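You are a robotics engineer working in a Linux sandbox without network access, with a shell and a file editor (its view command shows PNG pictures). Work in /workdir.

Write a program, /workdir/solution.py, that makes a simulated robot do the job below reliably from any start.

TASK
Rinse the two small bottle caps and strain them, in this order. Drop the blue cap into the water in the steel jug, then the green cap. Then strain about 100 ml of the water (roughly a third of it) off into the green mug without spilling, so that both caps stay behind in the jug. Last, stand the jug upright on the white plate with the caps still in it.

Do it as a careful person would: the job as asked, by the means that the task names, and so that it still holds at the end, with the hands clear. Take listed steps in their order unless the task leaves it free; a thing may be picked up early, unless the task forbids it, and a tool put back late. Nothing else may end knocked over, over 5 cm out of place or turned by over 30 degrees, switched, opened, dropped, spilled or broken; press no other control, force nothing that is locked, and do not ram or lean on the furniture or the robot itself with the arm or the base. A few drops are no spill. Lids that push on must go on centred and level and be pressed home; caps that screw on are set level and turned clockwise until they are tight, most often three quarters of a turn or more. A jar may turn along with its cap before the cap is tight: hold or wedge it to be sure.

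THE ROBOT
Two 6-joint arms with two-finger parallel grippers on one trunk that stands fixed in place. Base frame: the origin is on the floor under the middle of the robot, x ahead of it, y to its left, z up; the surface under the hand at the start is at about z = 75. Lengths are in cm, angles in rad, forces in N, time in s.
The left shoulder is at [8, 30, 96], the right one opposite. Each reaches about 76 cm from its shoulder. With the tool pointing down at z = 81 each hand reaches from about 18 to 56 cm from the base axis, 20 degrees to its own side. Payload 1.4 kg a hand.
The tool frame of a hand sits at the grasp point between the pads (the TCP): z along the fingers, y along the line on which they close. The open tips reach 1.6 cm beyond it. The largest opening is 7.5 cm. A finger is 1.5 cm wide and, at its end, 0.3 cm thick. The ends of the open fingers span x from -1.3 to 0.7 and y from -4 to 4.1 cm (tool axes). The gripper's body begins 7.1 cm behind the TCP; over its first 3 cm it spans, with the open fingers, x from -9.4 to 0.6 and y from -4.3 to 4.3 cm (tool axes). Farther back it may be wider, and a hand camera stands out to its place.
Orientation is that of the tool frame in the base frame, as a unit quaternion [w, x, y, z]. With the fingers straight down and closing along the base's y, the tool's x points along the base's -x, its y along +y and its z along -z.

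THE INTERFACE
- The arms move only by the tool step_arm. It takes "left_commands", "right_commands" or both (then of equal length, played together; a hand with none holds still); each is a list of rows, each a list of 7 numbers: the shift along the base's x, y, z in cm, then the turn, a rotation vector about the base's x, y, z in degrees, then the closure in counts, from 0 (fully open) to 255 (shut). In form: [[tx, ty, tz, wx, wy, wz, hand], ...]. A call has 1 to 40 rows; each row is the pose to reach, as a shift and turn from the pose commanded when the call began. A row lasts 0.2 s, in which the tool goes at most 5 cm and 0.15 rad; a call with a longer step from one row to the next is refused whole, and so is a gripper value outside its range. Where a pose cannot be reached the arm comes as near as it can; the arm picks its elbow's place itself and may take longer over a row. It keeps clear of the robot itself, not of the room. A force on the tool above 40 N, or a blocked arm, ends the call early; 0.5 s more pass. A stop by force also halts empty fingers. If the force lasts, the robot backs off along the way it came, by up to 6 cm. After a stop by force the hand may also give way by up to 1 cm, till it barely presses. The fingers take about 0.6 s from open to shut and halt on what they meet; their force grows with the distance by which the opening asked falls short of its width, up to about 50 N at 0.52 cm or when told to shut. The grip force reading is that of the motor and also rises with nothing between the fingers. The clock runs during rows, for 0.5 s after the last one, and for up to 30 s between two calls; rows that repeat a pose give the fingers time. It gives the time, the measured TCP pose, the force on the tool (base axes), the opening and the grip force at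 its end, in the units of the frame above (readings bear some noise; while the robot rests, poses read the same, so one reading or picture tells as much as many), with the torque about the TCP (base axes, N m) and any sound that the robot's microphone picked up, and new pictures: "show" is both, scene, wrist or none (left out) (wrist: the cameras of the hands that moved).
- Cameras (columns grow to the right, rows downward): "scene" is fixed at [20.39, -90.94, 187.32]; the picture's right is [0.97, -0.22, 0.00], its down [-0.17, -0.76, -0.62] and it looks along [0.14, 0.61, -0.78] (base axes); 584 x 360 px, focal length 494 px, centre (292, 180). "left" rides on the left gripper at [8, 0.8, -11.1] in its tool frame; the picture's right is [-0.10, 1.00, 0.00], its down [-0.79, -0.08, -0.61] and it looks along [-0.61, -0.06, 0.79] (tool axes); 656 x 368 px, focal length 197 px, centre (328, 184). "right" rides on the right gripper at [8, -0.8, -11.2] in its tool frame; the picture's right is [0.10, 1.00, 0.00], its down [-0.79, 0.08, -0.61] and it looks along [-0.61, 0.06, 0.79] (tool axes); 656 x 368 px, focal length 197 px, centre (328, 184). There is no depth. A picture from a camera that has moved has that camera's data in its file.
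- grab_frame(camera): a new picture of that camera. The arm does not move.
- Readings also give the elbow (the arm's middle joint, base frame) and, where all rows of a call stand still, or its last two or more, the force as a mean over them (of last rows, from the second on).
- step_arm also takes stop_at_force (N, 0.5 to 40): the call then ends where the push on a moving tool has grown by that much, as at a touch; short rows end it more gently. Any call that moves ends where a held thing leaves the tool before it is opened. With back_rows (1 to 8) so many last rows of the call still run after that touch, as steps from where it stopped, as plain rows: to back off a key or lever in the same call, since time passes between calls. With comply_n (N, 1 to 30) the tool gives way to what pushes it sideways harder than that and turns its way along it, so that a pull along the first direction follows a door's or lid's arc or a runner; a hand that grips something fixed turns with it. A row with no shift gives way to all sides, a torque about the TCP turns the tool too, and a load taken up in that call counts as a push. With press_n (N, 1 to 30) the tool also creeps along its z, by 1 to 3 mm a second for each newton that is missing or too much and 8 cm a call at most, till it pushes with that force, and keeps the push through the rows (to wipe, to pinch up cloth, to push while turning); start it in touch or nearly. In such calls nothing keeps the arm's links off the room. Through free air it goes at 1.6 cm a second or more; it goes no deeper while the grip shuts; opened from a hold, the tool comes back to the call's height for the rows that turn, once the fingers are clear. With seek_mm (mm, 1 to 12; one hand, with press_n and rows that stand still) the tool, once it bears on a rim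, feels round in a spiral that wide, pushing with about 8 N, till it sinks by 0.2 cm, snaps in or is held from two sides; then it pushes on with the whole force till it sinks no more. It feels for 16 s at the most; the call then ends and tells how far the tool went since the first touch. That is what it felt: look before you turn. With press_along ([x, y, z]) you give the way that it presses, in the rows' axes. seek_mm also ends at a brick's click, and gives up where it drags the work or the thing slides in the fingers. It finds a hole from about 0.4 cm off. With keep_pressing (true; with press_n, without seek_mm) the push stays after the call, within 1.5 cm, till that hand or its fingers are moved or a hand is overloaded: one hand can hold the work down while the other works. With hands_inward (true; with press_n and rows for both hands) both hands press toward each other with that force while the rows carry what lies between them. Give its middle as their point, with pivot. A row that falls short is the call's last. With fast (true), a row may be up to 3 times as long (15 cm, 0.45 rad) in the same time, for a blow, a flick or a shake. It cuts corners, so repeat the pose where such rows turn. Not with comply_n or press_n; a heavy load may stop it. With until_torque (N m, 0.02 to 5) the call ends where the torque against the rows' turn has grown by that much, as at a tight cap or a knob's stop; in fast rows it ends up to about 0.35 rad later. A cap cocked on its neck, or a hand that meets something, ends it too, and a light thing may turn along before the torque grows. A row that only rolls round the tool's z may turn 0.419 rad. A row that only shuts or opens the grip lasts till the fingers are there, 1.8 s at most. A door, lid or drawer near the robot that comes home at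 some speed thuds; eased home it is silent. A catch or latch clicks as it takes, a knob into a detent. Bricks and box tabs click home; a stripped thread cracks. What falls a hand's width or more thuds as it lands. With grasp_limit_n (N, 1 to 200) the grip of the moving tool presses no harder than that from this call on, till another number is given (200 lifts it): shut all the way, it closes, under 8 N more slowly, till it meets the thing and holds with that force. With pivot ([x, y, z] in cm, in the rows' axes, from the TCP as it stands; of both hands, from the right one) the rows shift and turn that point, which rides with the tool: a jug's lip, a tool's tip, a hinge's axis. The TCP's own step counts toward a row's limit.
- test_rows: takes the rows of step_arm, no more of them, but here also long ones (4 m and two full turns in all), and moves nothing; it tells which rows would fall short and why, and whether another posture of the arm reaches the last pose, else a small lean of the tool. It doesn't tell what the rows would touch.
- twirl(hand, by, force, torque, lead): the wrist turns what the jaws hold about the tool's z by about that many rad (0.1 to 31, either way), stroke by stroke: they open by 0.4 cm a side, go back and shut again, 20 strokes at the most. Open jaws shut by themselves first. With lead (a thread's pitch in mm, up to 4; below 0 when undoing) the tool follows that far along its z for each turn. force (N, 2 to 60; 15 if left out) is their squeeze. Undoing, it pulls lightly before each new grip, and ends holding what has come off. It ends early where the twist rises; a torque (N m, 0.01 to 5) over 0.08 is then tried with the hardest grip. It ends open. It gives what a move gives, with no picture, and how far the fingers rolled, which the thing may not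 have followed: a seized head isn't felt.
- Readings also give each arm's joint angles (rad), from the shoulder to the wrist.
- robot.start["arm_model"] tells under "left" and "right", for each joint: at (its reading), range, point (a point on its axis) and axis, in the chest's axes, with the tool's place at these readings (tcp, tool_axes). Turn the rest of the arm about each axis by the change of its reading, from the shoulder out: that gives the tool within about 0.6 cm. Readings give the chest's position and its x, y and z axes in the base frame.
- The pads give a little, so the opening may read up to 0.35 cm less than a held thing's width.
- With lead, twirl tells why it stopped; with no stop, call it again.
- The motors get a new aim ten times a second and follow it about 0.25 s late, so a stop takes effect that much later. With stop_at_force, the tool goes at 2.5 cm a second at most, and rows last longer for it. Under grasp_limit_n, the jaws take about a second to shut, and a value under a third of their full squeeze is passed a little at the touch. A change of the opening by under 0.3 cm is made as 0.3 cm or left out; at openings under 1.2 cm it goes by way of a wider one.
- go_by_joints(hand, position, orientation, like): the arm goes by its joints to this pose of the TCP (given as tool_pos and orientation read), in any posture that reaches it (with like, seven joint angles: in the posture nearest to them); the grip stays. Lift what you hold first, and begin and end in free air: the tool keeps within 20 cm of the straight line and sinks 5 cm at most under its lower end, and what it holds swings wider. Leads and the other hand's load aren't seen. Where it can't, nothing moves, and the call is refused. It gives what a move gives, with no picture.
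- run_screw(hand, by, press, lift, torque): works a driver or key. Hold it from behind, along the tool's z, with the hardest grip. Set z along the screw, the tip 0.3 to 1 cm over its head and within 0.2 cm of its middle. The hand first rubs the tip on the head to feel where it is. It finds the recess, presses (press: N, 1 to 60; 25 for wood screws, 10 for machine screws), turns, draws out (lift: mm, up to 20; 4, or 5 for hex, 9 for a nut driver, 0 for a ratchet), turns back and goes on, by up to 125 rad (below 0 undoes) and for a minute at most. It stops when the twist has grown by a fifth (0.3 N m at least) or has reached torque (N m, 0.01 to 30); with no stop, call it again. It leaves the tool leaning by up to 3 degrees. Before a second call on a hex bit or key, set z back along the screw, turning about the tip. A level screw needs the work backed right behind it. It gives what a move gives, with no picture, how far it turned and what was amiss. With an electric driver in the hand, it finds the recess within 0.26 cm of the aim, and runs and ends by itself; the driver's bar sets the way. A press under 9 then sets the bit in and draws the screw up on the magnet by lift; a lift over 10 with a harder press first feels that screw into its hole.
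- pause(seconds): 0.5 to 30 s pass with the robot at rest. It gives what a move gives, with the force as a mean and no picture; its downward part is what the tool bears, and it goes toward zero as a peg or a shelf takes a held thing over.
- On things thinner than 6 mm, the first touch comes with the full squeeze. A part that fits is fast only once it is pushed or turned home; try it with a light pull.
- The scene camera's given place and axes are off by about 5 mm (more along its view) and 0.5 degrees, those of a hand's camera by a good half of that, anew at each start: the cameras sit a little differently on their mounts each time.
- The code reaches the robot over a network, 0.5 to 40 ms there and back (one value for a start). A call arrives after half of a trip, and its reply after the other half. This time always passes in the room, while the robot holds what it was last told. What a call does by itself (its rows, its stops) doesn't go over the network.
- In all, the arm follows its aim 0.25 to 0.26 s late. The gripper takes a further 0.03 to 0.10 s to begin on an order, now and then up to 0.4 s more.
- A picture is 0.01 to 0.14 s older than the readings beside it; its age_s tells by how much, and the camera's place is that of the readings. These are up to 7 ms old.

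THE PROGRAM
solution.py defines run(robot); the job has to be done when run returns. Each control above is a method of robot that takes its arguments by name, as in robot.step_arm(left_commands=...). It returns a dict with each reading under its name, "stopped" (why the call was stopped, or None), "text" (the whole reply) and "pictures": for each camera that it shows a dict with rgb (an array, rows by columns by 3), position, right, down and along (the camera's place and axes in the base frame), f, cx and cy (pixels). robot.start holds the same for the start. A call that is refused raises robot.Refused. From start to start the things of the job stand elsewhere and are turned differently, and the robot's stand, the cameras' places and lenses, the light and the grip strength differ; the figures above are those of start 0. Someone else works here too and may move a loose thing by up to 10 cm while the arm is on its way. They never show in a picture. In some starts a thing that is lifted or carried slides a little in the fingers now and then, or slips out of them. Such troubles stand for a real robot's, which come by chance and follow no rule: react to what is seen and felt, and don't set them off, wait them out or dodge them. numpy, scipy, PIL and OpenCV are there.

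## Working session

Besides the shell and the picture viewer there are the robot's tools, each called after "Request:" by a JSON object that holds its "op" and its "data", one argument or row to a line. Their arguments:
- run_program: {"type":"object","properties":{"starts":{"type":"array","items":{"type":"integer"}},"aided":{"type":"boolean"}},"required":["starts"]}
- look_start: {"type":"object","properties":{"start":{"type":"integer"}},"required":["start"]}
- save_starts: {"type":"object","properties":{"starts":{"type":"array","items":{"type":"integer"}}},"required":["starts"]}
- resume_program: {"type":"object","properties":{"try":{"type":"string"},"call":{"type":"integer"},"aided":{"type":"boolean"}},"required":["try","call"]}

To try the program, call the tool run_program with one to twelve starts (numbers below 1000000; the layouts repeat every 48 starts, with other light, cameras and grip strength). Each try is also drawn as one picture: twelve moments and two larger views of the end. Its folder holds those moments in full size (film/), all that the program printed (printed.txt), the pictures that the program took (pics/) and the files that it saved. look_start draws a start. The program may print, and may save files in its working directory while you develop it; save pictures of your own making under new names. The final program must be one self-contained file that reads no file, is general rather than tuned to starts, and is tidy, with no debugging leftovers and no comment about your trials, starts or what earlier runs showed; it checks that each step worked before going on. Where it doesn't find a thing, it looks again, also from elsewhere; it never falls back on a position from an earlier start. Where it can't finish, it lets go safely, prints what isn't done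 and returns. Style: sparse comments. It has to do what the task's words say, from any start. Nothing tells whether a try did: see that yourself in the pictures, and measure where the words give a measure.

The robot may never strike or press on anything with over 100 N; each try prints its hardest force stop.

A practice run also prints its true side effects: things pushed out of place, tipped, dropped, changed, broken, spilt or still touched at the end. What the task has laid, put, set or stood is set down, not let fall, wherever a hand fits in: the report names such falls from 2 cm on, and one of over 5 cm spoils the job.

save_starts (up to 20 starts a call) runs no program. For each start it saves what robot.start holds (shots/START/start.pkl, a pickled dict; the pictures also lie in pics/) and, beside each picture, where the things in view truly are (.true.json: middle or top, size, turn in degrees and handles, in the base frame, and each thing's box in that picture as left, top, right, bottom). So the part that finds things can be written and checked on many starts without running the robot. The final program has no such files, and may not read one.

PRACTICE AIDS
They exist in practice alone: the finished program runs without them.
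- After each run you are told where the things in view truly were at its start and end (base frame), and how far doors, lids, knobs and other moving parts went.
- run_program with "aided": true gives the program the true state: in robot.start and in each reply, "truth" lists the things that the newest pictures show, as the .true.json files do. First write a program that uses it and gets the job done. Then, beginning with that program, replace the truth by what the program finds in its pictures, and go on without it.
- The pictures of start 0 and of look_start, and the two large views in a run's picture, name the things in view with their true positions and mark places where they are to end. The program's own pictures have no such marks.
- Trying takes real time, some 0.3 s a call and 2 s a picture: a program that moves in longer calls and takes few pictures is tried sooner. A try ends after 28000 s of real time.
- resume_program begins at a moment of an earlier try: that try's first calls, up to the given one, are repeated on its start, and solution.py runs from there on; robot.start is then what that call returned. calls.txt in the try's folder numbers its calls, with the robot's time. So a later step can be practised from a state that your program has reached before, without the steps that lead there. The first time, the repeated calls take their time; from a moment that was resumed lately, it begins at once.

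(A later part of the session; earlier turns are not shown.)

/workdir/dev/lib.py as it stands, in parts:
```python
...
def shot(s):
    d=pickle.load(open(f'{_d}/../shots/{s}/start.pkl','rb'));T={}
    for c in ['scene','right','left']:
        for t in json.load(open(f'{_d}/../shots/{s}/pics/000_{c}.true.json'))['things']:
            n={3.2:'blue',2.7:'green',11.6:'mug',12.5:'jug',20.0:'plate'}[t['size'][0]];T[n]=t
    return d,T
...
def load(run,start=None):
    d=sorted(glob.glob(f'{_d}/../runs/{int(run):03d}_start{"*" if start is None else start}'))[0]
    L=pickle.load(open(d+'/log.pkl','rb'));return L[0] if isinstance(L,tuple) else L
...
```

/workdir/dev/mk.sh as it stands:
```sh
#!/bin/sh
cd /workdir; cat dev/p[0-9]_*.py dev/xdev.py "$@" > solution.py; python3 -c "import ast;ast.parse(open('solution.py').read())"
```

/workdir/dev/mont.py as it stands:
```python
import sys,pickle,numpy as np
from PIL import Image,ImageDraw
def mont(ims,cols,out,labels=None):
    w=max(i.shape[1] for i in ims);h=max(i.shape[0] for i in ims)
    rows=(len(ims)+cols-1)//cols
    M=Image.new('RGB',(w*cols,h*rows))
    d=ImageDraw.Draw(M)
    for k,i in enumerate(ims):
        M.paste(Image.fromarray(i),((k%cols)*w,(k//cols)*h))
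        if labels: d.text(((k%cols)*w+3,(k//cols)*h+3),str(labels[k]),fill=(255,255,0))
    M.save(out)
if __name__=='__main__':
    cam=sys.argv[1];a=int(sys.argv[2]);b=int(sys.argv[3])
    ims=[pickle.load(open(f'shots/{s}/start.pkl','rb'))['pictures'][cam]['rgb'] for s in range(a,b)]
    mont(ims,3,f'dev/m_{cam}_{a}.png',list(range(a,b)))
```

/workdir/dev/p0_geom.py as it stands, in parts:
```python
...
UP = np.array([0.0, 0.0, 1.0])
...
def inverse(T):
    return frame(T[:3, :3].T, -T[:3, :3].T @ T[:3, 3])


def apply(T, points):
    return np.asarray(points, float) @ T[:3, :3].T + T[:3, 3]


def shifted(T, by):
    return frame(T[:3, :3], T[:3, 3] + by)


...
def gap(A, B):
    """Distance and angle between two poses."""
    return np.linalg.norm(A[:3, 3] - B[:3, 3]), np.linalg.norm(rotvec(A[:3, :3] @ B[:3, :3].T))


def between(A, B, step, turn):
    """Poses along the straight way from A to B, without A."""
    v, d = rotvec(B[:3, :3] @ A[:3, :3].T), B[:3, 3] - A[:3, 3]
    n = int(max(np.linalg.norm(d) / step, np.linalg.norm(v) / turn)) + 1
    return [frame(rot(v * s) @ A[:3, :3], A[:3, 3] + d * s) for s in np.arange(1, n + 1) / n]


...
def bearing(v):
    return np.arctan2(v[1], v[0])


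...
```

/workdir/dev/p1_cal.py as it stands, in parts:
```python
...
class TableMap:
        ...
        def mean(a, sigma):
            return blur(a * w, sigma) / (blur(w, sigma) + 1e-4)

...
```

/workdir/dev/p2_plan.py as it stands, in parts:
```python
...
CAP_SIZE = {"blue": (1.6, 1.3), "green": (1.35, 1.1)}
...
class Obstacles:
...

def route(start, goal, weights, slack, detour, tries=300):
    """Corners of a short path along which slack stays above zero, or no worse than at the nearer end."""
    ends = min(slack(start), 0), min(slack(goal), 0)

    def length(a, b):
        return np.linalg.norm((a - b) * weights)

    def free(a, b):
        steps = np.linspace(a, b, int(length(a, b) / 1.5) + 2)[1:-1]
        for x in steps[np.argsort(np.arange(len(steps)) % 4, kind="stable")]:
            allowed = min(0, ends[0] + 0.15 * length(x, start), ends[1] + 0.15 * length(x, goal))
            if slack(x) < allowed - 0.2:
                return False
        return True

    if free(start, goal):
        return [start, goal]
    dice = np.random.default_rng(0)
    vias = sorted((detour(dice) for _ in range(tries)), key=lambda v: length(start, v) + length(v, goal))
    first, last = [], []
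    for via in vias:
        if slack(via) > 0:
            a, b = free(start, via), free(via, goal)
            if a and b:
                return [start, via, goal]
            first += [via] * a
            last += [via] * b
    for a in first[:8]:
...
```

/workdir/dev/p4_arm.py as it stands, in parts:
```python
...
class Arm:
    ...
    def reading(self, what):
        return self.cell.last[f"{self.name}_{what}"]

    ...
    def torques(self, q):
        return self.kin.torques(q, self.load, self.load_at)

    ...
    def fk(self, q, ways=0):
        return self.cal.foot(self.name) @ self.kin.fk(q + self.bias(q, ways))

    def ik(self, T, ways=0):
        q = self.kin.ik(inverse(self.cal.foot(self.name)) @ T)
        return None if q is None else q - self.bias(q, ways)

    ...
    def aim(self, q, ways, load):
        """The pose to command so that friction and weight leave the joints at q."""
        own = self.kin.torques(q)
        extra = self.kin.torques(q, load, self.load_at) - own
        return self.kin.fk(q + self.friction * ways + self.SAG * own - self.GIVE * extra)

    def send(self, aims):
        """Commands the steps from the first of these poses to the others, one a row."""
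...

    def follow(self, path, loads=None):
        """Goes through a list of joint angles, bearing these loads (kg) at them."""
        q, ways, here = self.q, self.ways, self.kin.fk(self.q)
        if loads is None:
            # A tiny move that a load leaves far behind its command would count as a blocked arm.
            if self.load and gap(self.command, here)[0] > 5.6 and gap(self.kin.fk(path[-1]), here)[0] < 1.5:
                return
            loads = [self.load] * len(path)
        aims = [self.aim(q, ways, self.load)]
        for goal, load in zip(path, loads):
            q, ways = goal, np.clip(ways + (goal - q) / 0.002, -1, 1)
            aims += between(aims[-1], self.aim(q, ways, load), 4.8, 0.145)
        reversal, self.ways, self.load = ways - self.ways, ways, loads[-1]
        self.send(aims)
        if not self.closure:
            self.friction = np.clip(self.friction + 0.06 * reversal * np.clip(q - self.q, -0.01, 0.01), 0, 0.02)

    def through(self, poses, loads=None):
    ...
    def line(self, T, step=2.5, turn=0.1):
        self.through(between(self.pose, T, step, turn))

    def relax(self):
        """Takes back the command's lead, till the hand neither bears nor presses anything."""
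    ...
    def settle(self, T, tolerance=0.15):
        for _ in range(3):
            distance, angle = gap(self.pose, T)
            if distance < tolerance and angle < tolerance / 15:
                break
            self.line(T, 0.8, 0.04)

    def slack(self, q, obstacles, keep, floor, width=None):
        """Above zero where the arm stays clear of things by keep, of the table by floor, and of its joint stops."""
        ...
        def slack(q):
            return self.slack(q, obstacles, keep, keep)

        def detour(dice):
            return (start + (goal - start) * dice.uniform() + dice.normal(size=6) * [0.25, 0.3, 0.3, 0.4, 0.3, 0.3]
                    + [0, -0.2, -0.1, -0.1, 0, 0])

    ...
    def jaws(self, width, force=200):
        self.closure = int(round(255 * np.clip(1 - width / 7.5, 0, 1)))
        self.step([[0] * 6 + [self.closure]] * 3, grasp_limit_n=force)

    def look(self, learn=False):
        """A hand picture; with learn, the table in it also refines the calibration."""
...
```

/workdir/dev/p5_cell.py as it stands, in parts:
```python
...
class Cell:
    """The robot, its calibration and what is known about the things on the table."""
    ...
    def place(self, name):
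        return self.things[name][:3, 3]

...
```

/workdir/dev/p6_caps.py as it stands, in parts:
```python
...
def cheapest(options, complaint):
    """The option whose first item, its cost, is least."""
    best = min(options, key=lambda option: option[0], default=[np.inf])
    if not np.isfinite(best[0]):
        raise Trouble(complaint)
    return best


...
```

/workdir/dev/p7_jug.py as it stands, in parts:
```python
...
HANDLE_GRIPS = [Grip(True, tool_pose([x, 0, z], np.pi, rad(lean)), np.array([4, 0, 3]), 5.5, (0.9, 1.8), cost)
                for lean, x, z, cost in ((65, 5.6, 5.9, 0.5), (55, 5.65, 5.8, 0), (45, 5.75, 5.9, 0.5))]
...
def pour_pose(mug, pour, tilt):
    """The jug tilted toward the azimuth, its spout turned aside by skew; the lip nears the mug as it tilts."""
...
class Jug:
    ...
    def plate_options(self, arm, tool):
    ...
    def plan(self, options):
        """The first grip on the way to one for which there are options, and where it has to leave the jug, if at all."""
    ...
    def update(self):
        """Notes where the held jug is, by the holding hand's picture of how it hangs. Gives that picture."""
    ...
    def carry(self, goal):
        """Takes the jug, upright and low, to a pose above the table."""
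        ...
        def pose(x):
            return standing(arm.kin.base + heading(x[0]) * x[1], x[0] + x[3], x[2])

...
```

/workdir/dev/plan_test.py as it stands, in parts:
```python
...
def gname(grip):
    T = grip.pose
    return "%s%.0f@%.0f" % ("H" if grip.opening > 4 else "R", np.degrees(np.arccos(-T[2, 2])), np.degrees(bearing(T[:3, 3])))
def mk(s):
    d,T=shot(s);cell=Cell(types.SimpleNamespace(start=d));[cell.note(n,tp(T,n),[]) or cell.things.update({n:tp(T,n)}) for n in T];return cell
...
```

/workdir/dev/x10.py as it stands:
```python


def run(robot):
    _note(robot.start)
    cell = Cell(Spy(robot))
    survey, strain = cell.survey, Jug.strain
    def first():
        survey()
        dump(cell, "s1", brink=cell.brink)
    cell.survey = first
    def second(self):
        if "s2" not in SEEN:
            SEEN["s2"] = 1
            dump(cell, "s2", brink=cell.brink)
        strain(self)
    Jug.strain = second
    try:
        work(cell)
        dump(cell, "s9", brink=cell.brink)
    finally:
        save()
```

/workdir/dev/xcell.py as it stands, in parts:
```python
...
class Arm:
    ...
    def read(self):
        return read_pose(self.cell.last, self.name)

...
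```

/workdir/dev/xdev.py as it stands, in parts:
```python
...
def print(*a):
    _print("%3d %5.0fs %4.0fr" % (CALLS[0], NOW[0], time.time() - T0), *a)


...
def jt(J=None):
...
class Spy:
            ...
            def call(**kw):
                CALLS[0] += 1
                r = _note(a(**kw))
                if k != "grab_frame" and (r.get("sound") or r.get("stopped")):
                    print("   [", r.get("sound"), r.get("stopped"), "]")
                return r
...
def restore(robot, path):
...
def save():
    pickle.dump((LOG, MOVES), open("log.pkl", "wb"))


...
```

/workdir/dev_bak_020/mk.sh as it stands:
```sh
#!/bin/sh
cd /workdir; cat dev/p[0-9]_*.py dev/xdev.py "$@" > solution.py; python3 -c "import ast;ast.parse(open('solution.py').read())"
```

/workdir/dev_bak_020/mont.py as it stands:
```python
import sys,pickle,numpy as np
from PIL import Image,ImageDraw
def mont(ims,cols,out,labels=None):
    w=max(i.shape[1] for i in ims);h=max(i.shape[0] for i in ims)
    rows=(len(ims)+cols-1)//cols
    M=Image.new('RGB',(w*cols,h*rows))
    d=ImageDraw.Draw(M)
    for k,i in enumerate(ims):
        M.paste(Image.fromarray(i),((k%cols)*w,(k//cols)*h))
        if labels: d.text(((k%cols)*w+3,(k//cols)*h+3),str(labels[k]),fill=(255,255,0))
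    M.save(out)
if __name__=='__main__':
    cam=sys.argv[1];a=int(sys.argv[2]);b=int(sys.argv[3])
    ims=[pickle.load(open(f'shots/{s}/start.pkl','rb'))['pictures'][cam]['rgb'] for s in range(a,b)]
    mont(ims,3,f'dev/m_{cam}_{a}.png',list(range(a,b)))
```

```bash
cd /workdir && cat > dev/t77.py <<'E'
import sys;sys.path.insert(0,'dev')
from plan_test import *
def lead(arm,T,grip,kg=0.48):
    q=arm.ik(T);arm.load_at=apply(inverse(grip.pose),[0,0,4])
    return gap(arm.aim(q,np.array([0,-1,-1,-1,0,0]),kg),arm.kin.fk(q))[0]
for s in eval(sys.argv[1]):
    cell=mk(s);[cell.things.pop(n) for n in CAP_SIZE];jug=Jug(cell);out=[];t=time.time()
    for opt,kg in((jug.pour_options,.48),(jug.plate_options,.38)):
        for _ in range(3):
            a,g,rest=jug.plan(opt);out.append(a.name[0]+gname(g)+' L%.1f'%lead(a,shifted(cell.things['jug']@g.pose,UP*3.5),g,kg))
            if rest is None:
                jug.arm,jug.grip,jug.as_taken=a,g,g.pose;break
            cell.things['jug']=rest;jug.arm=None;out.append('-> L%.1f'%lead(a,shifted(rest@g.pose,UP*3.5),g,kg))
        c,p=cheapest(opt(a,g.pose),'x')
        if isinstance(p,Pour):
            cell.things['jug']=pour_pose(cell.place('mug'),p,0);out.append('POUR sk%.0f L%.1f |'%(np.degrees(p.skew),lead(a,cell.things['jug']@g.pose,g)))
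        else: out.append('PLATE L%.1f'%lead(a,shifted(p@g.pose,UP*3.5),g,kg))
    print(s,*out,'%.0fs'%(time.time()-t),flush=True)
E
(python3 dev/t77.py "range(0,18)" > /tmp/a.txt 2>&1 &  python3 dev/t77.py "range(18,36)" > /tmp/b.txt 2>&1; wait); cat /tmp/a.txt /tmp/b.txt
```

```text
0 rR20@-101 L2.2 -> L2.6 rH55@0 L3.0 POUR sk0 L2.4 | rH55@0 L2.0 PLATE L6.0 3s
1 rH55@0 L3.7 POUR sk0 L2.4 | rH55@0 L1.9 PLATE L5.7 1s
2 lR20@-69 L3.2 -> L3.0 rH65@0 L7.2 POUR sk-12 L3.8 | rH65@0 L3.1 -> L5.4 lH55@0 L3.1 PLATE L5.7 3s
3 rR35@-101 L4.5 -> L4.9 rH65@0 L5.8 POUR sk12 L3.7 | rH65@0 L3.0 -> L3.1 lH55@0 L5.4 PLATE L6.2 3s
4 rR20@-69 L2.9 -> L2.2 rH55@0 L3.0 POUR sk-4 L2.7 | rH55@0 L2.2 PLATE L6.1 3s
5 rR20@-76 L2.5 -> L2.6 rH55@0 L3.5 POUR sk0 L2.4 | rH55@0 L2.0 PLATE L6.2 3s
6 rH55@0 L5.7 POUR sk4 L2.9 | rH55@0 L2.3 -> L2.9 lH55@0 L4.4 PLATE L4.9 2s
7 rR20@69 L2.8 -> L2.7 rH65@0 L3.4 POUR sk0 L3.7 | rH65@0 L3.2 PLATE L7.0 3s
8 lR20@-101 L2.3 -> L2.7 lH65@0 L3.0 POUR sk8 L3.4 | lH65@0 L2.8 PLATE L5.1 2s
9 lR20@-101 L2.6 -> L2.7 rH55@0 L6.0 POUR sk0 L2.4 | rH55@0 L2.0 PLATE L6.2 2s
10 lR20@-101 L2.3 -> L2.3 rH55@0 L5.3 POUR sk-4 L2.7 | rH55@0 L2.2 -> L4.4 lH55@0 L2.9 PLATE L4.9 3s
11 lR20@-119 L3.1 -> L2.9 rH65@0 L3.9 POUR sk-32 L4.9 | rH65@0 L4.0 PLATE L6.9 4s
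12 lR20@-69 L2.9 -> L2.9 rH65@0 L6.6 POUR sk-4 L3.2 | rH65@0 L2.6 -> L5.2 lH55@0 L2.9 PLATE L5.8 3s
13 lH55@0 L4.9 -> L6.0 rH65@0 L4.3 POUR sk12 L3.8 | rH65@0 L3.1 -> L3.2 lH55@0 L4.7 PLATE L6.0 4s
14 lR20@-119 L2.4 -> L2.4 rH65@0 L5.4 POUR sk0 L2.9 | rH65@0 L2.4 -> L2.9 lH55@0 L4.4 PLATE L4.6 4s
15 rH55@0 L3.6 POUR sk4 L2.6 | rH55@0 L2.2 -> L2.9 lH55@0 L4.4 PLATE L4.9 2s
16 lR20@-119 L3.4 -> L2.7 rH65@0 L4.5 POUR sk8 L3.5 | rH65@0 L2.9 -> L3.3 lH55@0 L4.6 PLATE L6.0 4s
17 lH55@0 L3.0 -> L3.2 lH65@0 L3.2 POUR sk12 L3.7 | lH65@0 L3.1 PLATE L5.0 2s
18 rR20@-101 L3.3 -> L3.2 rH65@0 L5.2 POUR sk0 L3.1 | rH65@0 L2.6 PLATE L6.4 3s
19 lR20@-94 L3.1 -> L3.0 rH65@0 L5.2 POUR sk-4 L3.4 | rH65@0 L2.9 -> L5.1 lH55@0 L3.6 PLATE L5.1 4s
20 rH65@0 L5.3 POUR sk-28 L4.7 | rH65@0 L3.8 -> L4.8 lH65@0 L5.0 PLATE L7.2 2s
21 rH55@0 L3.9 POUR sk0 L2.5 | rH55@0 L2.0 -> L4.0 lH55@0 L4.2 PLATE L4.7 2s
22 rH65@0 L4.9 POUR sk-8 L3.9 | rH65@0 L3.3 -> L3.1 lH55@0 L4.9 PLATE L6.4 2s
23 rH65@0 L6.6 POUR sk-12 L3.7 | rH65@0 L3.0 -> L5.2 lH55@0 L2.9 PLATE L6.1 2s
24 rH65@0 L5.0 POUR sk4 L3.1 | rH65@0 L2.5 -> L3.4 lH55@0 L4.6 PLATE L4.7 2s
25 rR20@69 L2.6 -> L2.7 rH55@0 L3.1 POUR sk0 L2.5 | rH55@0 L2.0 PLATE L6.3 3s
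26 lR20@-119 L3.4 -> L2.6 rH65@0 L5.0 POUR sk-4 L3.4 | rH65@0 L2.8 PLATE L7.2 3s
27 lR20@-69 L3.0 -> L3.0 rH65@0 L6.2 POUR sk-8 L3.4 | rH65@0 L2.9 -> L4.2 lH55@0 L4.3 PLATE L4.9 4s
28 rR20@69 L3.3 -> L2.8 rH65@0 L3.5 POUR sk4 L3.2 | rH65@0 L2.6 -> L2.5 lH55@0 L5.1 PLATE L5.2 4s
29 rH55@0 L3.5 POUR sk-4 L2.7 | rH55@0 L2.3 PLATE L6.2 1s
30 lH55@0 L5.8 -> L6.9 rH65@0 L5.1 POUR sk24 L4.4 | rH65@0 L3.6 -> L3.6 lH65@0 L6.4 PLATE L7.0 4s
31 lH55@0 L6.4 -> L6.6 rH65@0 L3.4 POUR sk0 L3.7 | rH65@0 L3.2 PLATE L6.3 3s
32 rH55@0 L5.2 POUR sk-4 L2.7 | rH55@0 L2.2 -> L4.3 lH55@0 L4.5 PLATE L5.2 2s
33 rR20@-101 L2.9 -> L2.8 rH55@0 L5.3 POUR sk0 L2.3 | rH55@0 L1.9 PLATE L6.6 3s
34 rR20@-69 L3.2 -> L2.4 rH65@0 L3.2 POUR sk-4 L3.4 | rH65@0 L2.9 -> L4.4 lH55@0 L4.6 PLATE L6.0 4s
35 lH55@0 L5.0 -> L5.3 rH55@0 L4.0 POUR sk-4 L2.8 | rH55@0 L2.3 -> L4.3 lH55@0 L3.0 PLATE L5.2 3s
```

```bash
cd /workdir && cat > dev/x14.py <<'E'


def run(robot):
    cell = restore(robot, "/workdir/runs/021_start31/s2.pkl")
    arm = cell.arms["left"]
    M = {m["call"]: m for m in pickle.load(open("/workdir/runs/024_start31/log.pkl", "rb"))[1]}
    arm.command, arm.closure, arm.load, arm.ways = arm.kin.fk(M[108]["cmd"]), 255, 0.0, M[108]["ways"]
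    arm.load_at = apply(inverse(HANDLE_GRIPS[1].pose), [0, 0, 4])
    T = arm.pose

    def go(tag, heights, loads):
        try:
            arm.through([shifted(T, UP * z) for z in heights], np.array(loads, float))
        except Trouble as e:
            print(e)
        Q = arm.kin.fk(arm.q)
        print(tag, "up", arm.pose[:3, 3] - T[:3, 3], "lag %.1f cm %.1f deg" % (gap(arm.command, Q)[0], np.degrees(gap(arm.command, Q)[1])), arm.reading("force"), arm.width, jt())

    def lift(tag, ramp, rise):
        go(tag, np.r_[np.linspace(0.1, 0.8, ramp), rise], np.r_[np.linspace(0.06, 0.48, ramp), [0.48] * len(rise)])

    def down():
        go("down", np.r_[np.linspace(3.5, 0, 10), [0] * 10], np.r_[[0.48] * 10, np.linspace(0.48, 0, 10)])
        arm.relax()

    lift("over", 8, [1.4, 2.2, 3.0, 3.8, 4.4, 4.0, 3.5])
    arm.look()
    down()
    arm.jaws(5.5)
    arm.line(T, 0.5)
    arm.settle(T, 0.2)
    print(jt())
    arm.jaws(0)
    lift("plain", 8, [1.1, 1.7, 2.3, 2.9, 3.5])
    arm.look()
    down()
    lift("over", 8, [1.4, 2.2, 3.0, 3.8, 4.4, 4.0, 3.5])
    go("still", [3.5] * 4, [0.48] * 4)
    go("up", [4, 4.5, 5], [0.48] * 3)
    go("still", [5] * 4, [0.48] * 4)
    down()
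    save()
E
dev/mk.sh dev/x14.py
```

```text
(no output)
```

Request:
{"op": "resume_program", "data": {
  "try": "024_start31",
  "call": 108,
  "aided": true
}}

```text
start 31: the program ran to its end; ended at 289 s after 20 calls; force stops 0; side effects: milk jug is still touched; picture: runs/025_start31/film.png
truly, at the start (base frame, cm): lid middle [37.0, 2.3, 75.6], turned -90.0 degrees; steel milk jug middle [47.0, -12.1, 80.5], turned 117.0 degrees; lid middle [31.0, -18.7, 75.5], turned -90.0 degrees; mug middle [54.7, -31.4, 79.7], turned -55.0 degrees; side plate middle [51.9, 18.5, 76.0], turned -171.0 degrees
truly, at the end (base frame, cm): steel milk jug middle [47.0, -12.1, 80.5], turned 116.0 degrees; mug middle [54.7, -31.4, 79.7], turned -55.0 degrees; side plate middle [51.9, 18.5, 76.0], turned -171.0 degrees
 94   251s   77r over up [0.14 0.24 3.39] lag 4.8 cm 8.4 deg [0.3, -1.3, -2.5] 1.21 true [47.1, -12.2, 84.2] yaw 116.0 tilt 0 (call 94)
 96   255s  104r down up [-0.14 -0.1  -0.02] lag 1.0 cm 1.6 deg [-1.5, 1.7, 2.8] 1.21 true [46.8, -12.3, 80.5] yaw 116.0 tilt 0 (call 96)
 97   256s  107r    relax left lead [ 0.01 -0.05 -0.21] went [-0.01 -0.01  0.  ] [-0.4, 0.4, 1.5] true [46.8, -12.3, 80.5] yaw 115.0 tilt 0 (call 97)
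102   262s  120r true [46.8, -12.3, 80.5] yaw 115.0 tilt 0 (call 102)
103   263s  125r    shut left 1.21 49.8
104   266s  140r    off left [-0.1   0.3  -0.84] 1.0 deg load 0.48
104   266s  140r plain up [-0.1   0.3   2.66] lag 6.8 cm 10.1 deg [-0.5, 0.1, -10.7] 1.21 true [46.9, -12.3, 83.6] yaw 116.0 tilt 0 (call 104)
106   271s  162r down up [-0.36  0.18 -0.07] lag 0.3 cm 0.5 deg [0.2, 0.5, 0.7] 1.21 true [46.6, -12.1, 80.6] yaw 116.0 tilt 1 (call 106)
107   272s  167r    relax left lead [ 0.37 -0.42  0.89] went [ 0.01 -0.   -0.01] [0.5, 0.5, 2.1] true [46.6, -12.1, 80.6] yaw 116.0 tilt 1 (call 107)
108   276s  184r over up [0.15 0.19 3.46] lag 4.9 cm 8.6 deg [-0.3, 0.6, -3.3] 1.21 true [47.2, -12.3, 84.4] yaw 116.0 tilt 0 (call 108)
109   278s  193r still up [-0.12 -0.01  3.45] lag 4.9 cm 8.7 deg [0.6, -0.4, -3.0] 1.21 true [47.0, -12.5, 84.5] yaw 116.0 tilt 1 (call 109)
110   279s  203r    [ None stopped in row 4 (left hand): the arm was blocked; the commanded pose is now the measured one ]
110   279s  203r the left arm was stopped: stopped in row 4 (left hand): the arm was blocked; the commanded pose is now the measured one
110   279s  203r up up [-1.98  2.06  1.02] lag 0.0 cm 0.0 deg [-0.3, 0.2, -2.3] 1.21 true [45.1, -10.4, 81.6] yaw 117.0 tilt 8 (call 110)
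111   282s  222r    [ None stopped in row 6 (left hand): the arm was blocked; the commanded pose is now the measured one ]
111   282s  222r the left arm was stopped: stopped in row 6 (left hand): the arm was blocked; the commanded pose is now the measured one
111   282s  222r still up [-1.74  2.14  0.54] lag 0.0 cm 0.0 deg [-0.8, 0.3, -1.7] 1.21 true [45.4, -10.3, 81.1] yaw 117.0 tilt 7 (call 111)
112   287s  251r down up [-0.26  0.22 -0.39] lag 5.9 cm 9.5 deg [-4.8, 4.6, 9.5] 1.21 true [46.9, -12.1, 80.5] yaw 116.0 tilt 1 (call 112)
113   290s  262r    relax left lead [-1.75  1.76 -4.46] went [ 0.22 -0.04  0.17] [-2.2, 2.2, 0.9] true [47.0, -12.1, 80.5] yaw 116.0 tilt 1 (call 113)
```

```bash
cd /workdir && python3 - <<'E'
p='dev/p4_arm.py'
s=open(p).read()
a=s.index('    def follow(self');b=s.index('        if not self.closure:\n            self.friction')
s=s[:a]+'''    def follow(self, path, loads=None):
        """Goes through a list of joint angles, bearing these loads (kg) at them."""
        q, ways, load = self.q, self.ways, self.load
        aims = [self.aim(q, ways, load)]
        for goal, load in zip(path, [load] * len(path) if loads is None else loads):
            q, ways = goal, np.clip(ways + (goal - q) / 0.002, -1, 1)
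            aims += between(aims[-1], self.aim(q, ways, load), 4.8, 0.145)
        if gap(aims[-1], self.kin.fk(q))[0] > 5.2:
            # A command that ends far ahead of the tool counts as a blocked arm, so friction is left to bear its share.
            ways = np.sign(self.torques(q))
            aims += aims[-1:] + between(aims[-1], self.aim(q, ways, load), 4.8, 0.145)
        reversal, self.ways, self.load = ways - self.ways, ways, load
        self.send(aims)
'''+s[b:]
open(p,'w').write(s)
E
cat > dev/t78.py <<'E'
import sys;sys.path.insert(0,'dev')
from lib import *
import types
def state(d,pkl,call):
    """Cell as it was at a call."""
    L,M=pickle.load(open(d+'/log.pkl','rb'));S=pickle.load(open(pkl,'rb'))
    st=dict(shot(int(d.split('start')[1])%48)[0]);st.update(S['start'])
    cell=Cell(types.SimpleNamespace(start=st));cell.last=dict(st);c=cell.calibration;c.x=S['cal']['x'];cell.brink=S['brink']
    for h,a in cell.arms.items():
        a.__dict__.update(S['arms'][h]);ms=[m for m in M if m['arm']==h and m['call']<=call]
        if ms:
            m=ms[-1];cell.last[h+'_joint angles']=np.insert(m['q'],2,0);cell.last[h+'_gripper_width']=m['width'];a.ways=m['ways'];a.load=m['load']
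    e=[e for e in L if e['calls']<=call][-1];cell.things=dict(e['things'])
    return cell,e
if __name__=='__main__':
    cell,e=state('runs/024_start31','runs/021_start31/s2.pkl',197);arm=cell.arms['right'];jug=Jug(cell);jug.arm=arm;jug.grip=HANDLE_GRIPS[1]
    J=cell.things['jug'];jug.as_taken=inverse(J)@arm.pose;jug.update=lambda:None
    print(arm.q,cell.arms['left'].pose[:3,3],J[:3,3],np.degrees(bearing(J[:3,0])),{n:T[:2,3] for n,T in cell.things.items()})
    c,G=cheapest(jug.plate_options(arm,jug.in_hand),'x');print(c,G[:3,3],np.degrees(bearing(G[:3,0])))
    import lib
    r0=lib.route
    def rt(start,goal,weights,slack,detour):
        print(start,goal,[round(slack(x),1) for x in np.linspace(start,goal,30)])
        dice=np.random.default_rng(0);print(np.mean([slack(detour(dice))>0 for _ in range(200)]))
        r=r0(start,goal,weights,slack,detour);print(r);return r
    lib.route=rt
    jug.carry(shifted(G,UP*3.5))
E
python3 dev/t78.py 2>&1 | tail -12
```

```text
  File "/workdir/dev/p4_arm.py", line 130, in through
    self.follow(path[1:], None if loads is None else loads[index])
    ~~~~~~~~~~~^^^^^^^^^^^^^^^^^^^^^^^^^^^^^^^^^^^^^^^^^^^^^^^^^^^
  File "/workdir/dev/p4_arm.py", line 117, in follow
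    self.send(aims)
    ~~~~~~~~~^^^^^^
  File "/workdir/dev/p4_arm.py", line 99, in send
    stopped = self.step([row.tolist() + [self.closure] for row in rows])
  File "/workdir/dev/p4_arm.py", line 82, in step
    except robot.Refused as refusal:
           ^^^^^^^^^^^^^
AttributeError: 'types.SimpleNamespace' object has no attribute 'Refused'
```

```bash
cd /workdir && python3 dev/t78.py 2>/dev/null | cut -c1-400
```

```text
[-0.67  0.64  1.68  0.88  0.59 -1.75] [ 24.09  51.07 100.32] [ 46.08 -40.65  78.39] -123.90557581797867 {'mug': array([ 52.62, -30.42]), 'plate': array([51.03, 17.95]), 'jug': array([ 46.08, -40.65])}
0.0 [51.03 17.95 75.6 ] -133.2061333537477
[-0.26 41.47  3.39  4.38] [ 0.82 65.78  4.1   3.14] [np.float64(2.7), np.float64(1.0), np.float64(-0.7), np.float64(-2.5), np.float64(-4.0), np.float64(-4.0), np.float64(-2.5), np.float64(-2.0), np.float64(-3.7), np.float64(-4.4), np.float64(-3.3), np.float64(-2.2), np.float64(-1.0), np.float64(0.1), np.float64(-0.1), np.float64(-0.3), np.float64(0.3), np.float64(1.5), 3.0, 3.0, 3.0, 3.0, np.float
0.735
[array([-0.26, 41.47,  3.39,  4.38]), array([ 0.13, 33.79,  3.5 ,  3.94]), array([ 0.82, 65.78,  4.1 ,  3.14])]
```

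```bash
cd /workdir && cat > dev/t79.py <<'E'
from t78 import *
import lib
cell,e=state('runs/024_start31','runs/021_start31/s2.pkl',197);arm=cell.arms['right'];jug=Jug(cell);jug.arm=arm;jug.grip=HANDLE_GRIPS[1]
arm.load_at=apply(inverse(jug.grip.pose),[0,0,4])
J=cell.things['jug'];jug.as_taken=inverse(J)@arm.pose;jug.update=lambda:None
c,G=cheapest(jug.plate_options(arm,jug.in_hand),'x')
r0=lib.route
def rt(start,goal,weights,slack,detour):
    for seed in range(6):
        d=np.random.default_rng(seed);t=time.time()
        r=r0(start,goal,weights,slack,lambda _:detour(d));print(r and np.array(r[1:-1]).round(2).tolist(),'%.1f'%(time.time()-t))
    def det2(dice):
        via = start + (goal - start) * np.clip(dice.uniform(-0.2,1.2),0,1) + dice.normal(size=4) * [0.2, 8, 0, 0.4]*dice.uniform(0,1.5)
        return np.r_[via[:2], dice.choice([3.5,3.5, 8, 12]), via[3]]
    for seed in range(6):
        d=np.random.default_rng(seed);t=time.time()
        r=r0(start,goal,weights,slack,lambda _:det2(d));print('B',r and np.array(r[1:-1]).round(2).tolist(),'%.1f'%(time.time()-t))
    sys.exit()
lib.route=rt
jug.carry(shifted(G,UP*3.5))
E
python3 dev/t79.py
```

```text
[[0.13, 33.79, 3.5, 3.94]] 1.9
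[[0.06, 33.62, 8.0, 4.09]] 1.9
[[0.15, 31.78, 8.0, 4.39]] 2.1
[[0.02, 35.05, 3.5, 4.29]] 1.6
[[0.07, 32.09, 3.5, 4.32]] 2.1
[[-0.01, 35.79, 12.0, 3.57]] 2.1
B [[0.05, 26.47, 3.5, 3.96]] 1.9
B None 2.2
B None 2.1
B [[0.06, 35.26, 8.0, 4.17]] 1.5
B [[0.15, 30.23, 8.0, 4.37]] 1.6
B [[-0.02, 35.34, 12.0, 4.11]] 1.8
```

```bash
cd /workdir && python3 - <<'E'
p='dev/p2_plan.py'
s=open(p).read()
a=s.index('    first, last = [], []')
s=s[:a]+'''    trees = [[start]], [[goal]]
    for via in (via for via in vias if slack(via) > 0):
        links = []
        for tree in trees:
            near = tree[:1] + sorted(tree[1:], key=lambda path: length(path[-1], via))[:3]
            links.append(next((path + [via] for path in near if free(path[-1], via)), None))
            tree += links[-1:] * bool(links[-1])
        if all(links):
            return links[0] + links[1][-2::-1]
    return None
'''
s=s.replace('tries=300','tries=600')
open(p,'w').write(s)
E
python3 dev/t79.py
```

```text
[[-0.12, 35.63, 3.5, 4.18], [0.13, 37.02, 3.5, 4.14]] 3.6
[[-0.18, 38.11, 3.5, 3.94], [0.05, 36.99, 3.5, 4.29], [0.16, 39.35, 3.5, 4.13]] 3.4
[[-0.13, 37.34, 3.5, 4.51], [0.03, 37.18, 3.5, 4.2], [0.11, 38.19, 3.5, 4.3]] 3.0
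[[-0.2, 39.51, 8.0, 4.15], [-0.15, 43.41, 12.0, 4.29], [-0.1, 49.74, 12.0, 4.16], [-0.02, 52.54, 12.0, 3.76]] 2.9
[[-0.24, 39.84, 3.5, 4.44], [0.0, 36.65, 3.5, 3.97], [0.56, 46.54, 3.5, 3.71]] 3.4
[[-0.19, 46.47, 12.0, 4.17], [-0.14, 42.42, 12.0, 4.13], [-0.08, 44.15, 12.0, 3.94], [-0.07, 46.84, 12.0, 3.98], [-0.05, 45.68, 12.0, 4.11], [-0.02, 46.95, 12.0, 3.9]] 3.8
B [[-0.26, 41.94, 8.0, 4.39], [-0.14, 41.95, 12.0, 4.25], [-0.1, 43.35, 12.0, 4.47], [-0.07, 42.82, 12.0, 3.94], [0.02, 43.17, 12.0, 3.93]] 3.5
B [[-0.27, 43.59, 8.0, 4.49], [-0.17, 45.43, 12.0, 4.23], [-0.15, 44.2, 12.0, 4.24], [-0.09, 44.51, 12.0, 4.27], [-0.05, 46.45, 12.0, 4.14], [-0.02, 47.02, 12.0, 4.12]] 3.7
B [[-0.22, 38.87, 8.0, 4.19], [-0.17, 45.1, 12.0, 4.11], [-0.12, 45.47, 12.0, 4.22], [-0.12, 44.5, 12.0, 4.21], [-0.06, 44.78, 12.0, 4.18], [-0.02, 45.57, 12.0, 4.11], [-0.01, 45.77, 12.0, 4.14]] 3.3
B [[-0.24, 41.2, 8.0, 4.4], [-0.16, 44.26, 12.0, 4.22], [-0.1, 43.1, 12.0, 4.29], [-0.06, 42.91, 12.0, 4.23], [-0.02, 46.95, 12.0, 4.1]] 3.4
B [[-0.21, 39.53, 3.5, 4.47], [-0.02, 36.95, 3.5, 4.14], [0.07, 36.39, 3.5, 4.01]] 3.7
B [[-0.26, 40.37, 8.0, 4.36], [-0.13, 42.34, 12.0, 4.15], [-0.12, 44.2, 12.0, 4.17], [-0.02, 44.3, 12.0, 4.04], [0.02, 46.25, 12.0, 4.11]] 3.6
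```

```bash
cd /workdir && python3 - <<'E'
p='dev/p2_plan.py'
s=open(p).read()
a=s.index('    trees = [[start]], [[goal]]')
s=s[:a]+'''    for branches in (0, 3):
        trees = [[start]], [[goal]]
        for via in (via for via in vias if slack(via) > 0):
            links = []
            for tree in trees:
                near = tree[:1] + sorted(tree[1:], key=lambda path: length(path[-1], via))[:branches]
                links.append(next((path + [via] for path in near if free(path[-1], via)), None))
                if links[-1]:
                    tree.append(links[-1])
            if all(links):
                return links[0] + links[1][-2::-1]
    return None
'''
s=s.replace('tries=600','tries=400')
open(p,'w').write(s)
E
python3 dev/t79.py; dev/mk.sh dev/x10.py
```

```text
[[0.13, 33.79, 3.5, 3.94]] 2.7
[[0.06, 33.62, 8.0, 4.09]] 2.8
[[0.01, 34.54, 12.0, 4.17]] 2.7
[[0.02, 35.05, 3.5, 4.29]] 2.2
[[0.07, 32.09, 3.5, 4.32]] 3.1
[[-0.01, 35.79, 12.0, 3.57]] 2.9
B [[0.04, 34.44, 3.5, 4.34]] 2.2
B [[-0.24, 43.43, 8.0, 3.79], [-0.17, 45.43, 12.0, 4.23], [-0.15, 44.2, 12.0, 4.24], [-0.09, 44.51, 12.0, 4.27], [-0.05, 46.45, 12.0, 4.14], [-0.01, 46.97, 12.0, 4.12]] 5.4
B [[0.13, 31.27, 3.5, 3.88]] 2.4
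B [[0.06, 35.26, 8.0, 4.17]] 2.2
B [[0.15, 30.23, 8.0, 4.37]] 2.5
B [[-0.02, 35.34, 12.0, 4.11]] 2.8
```

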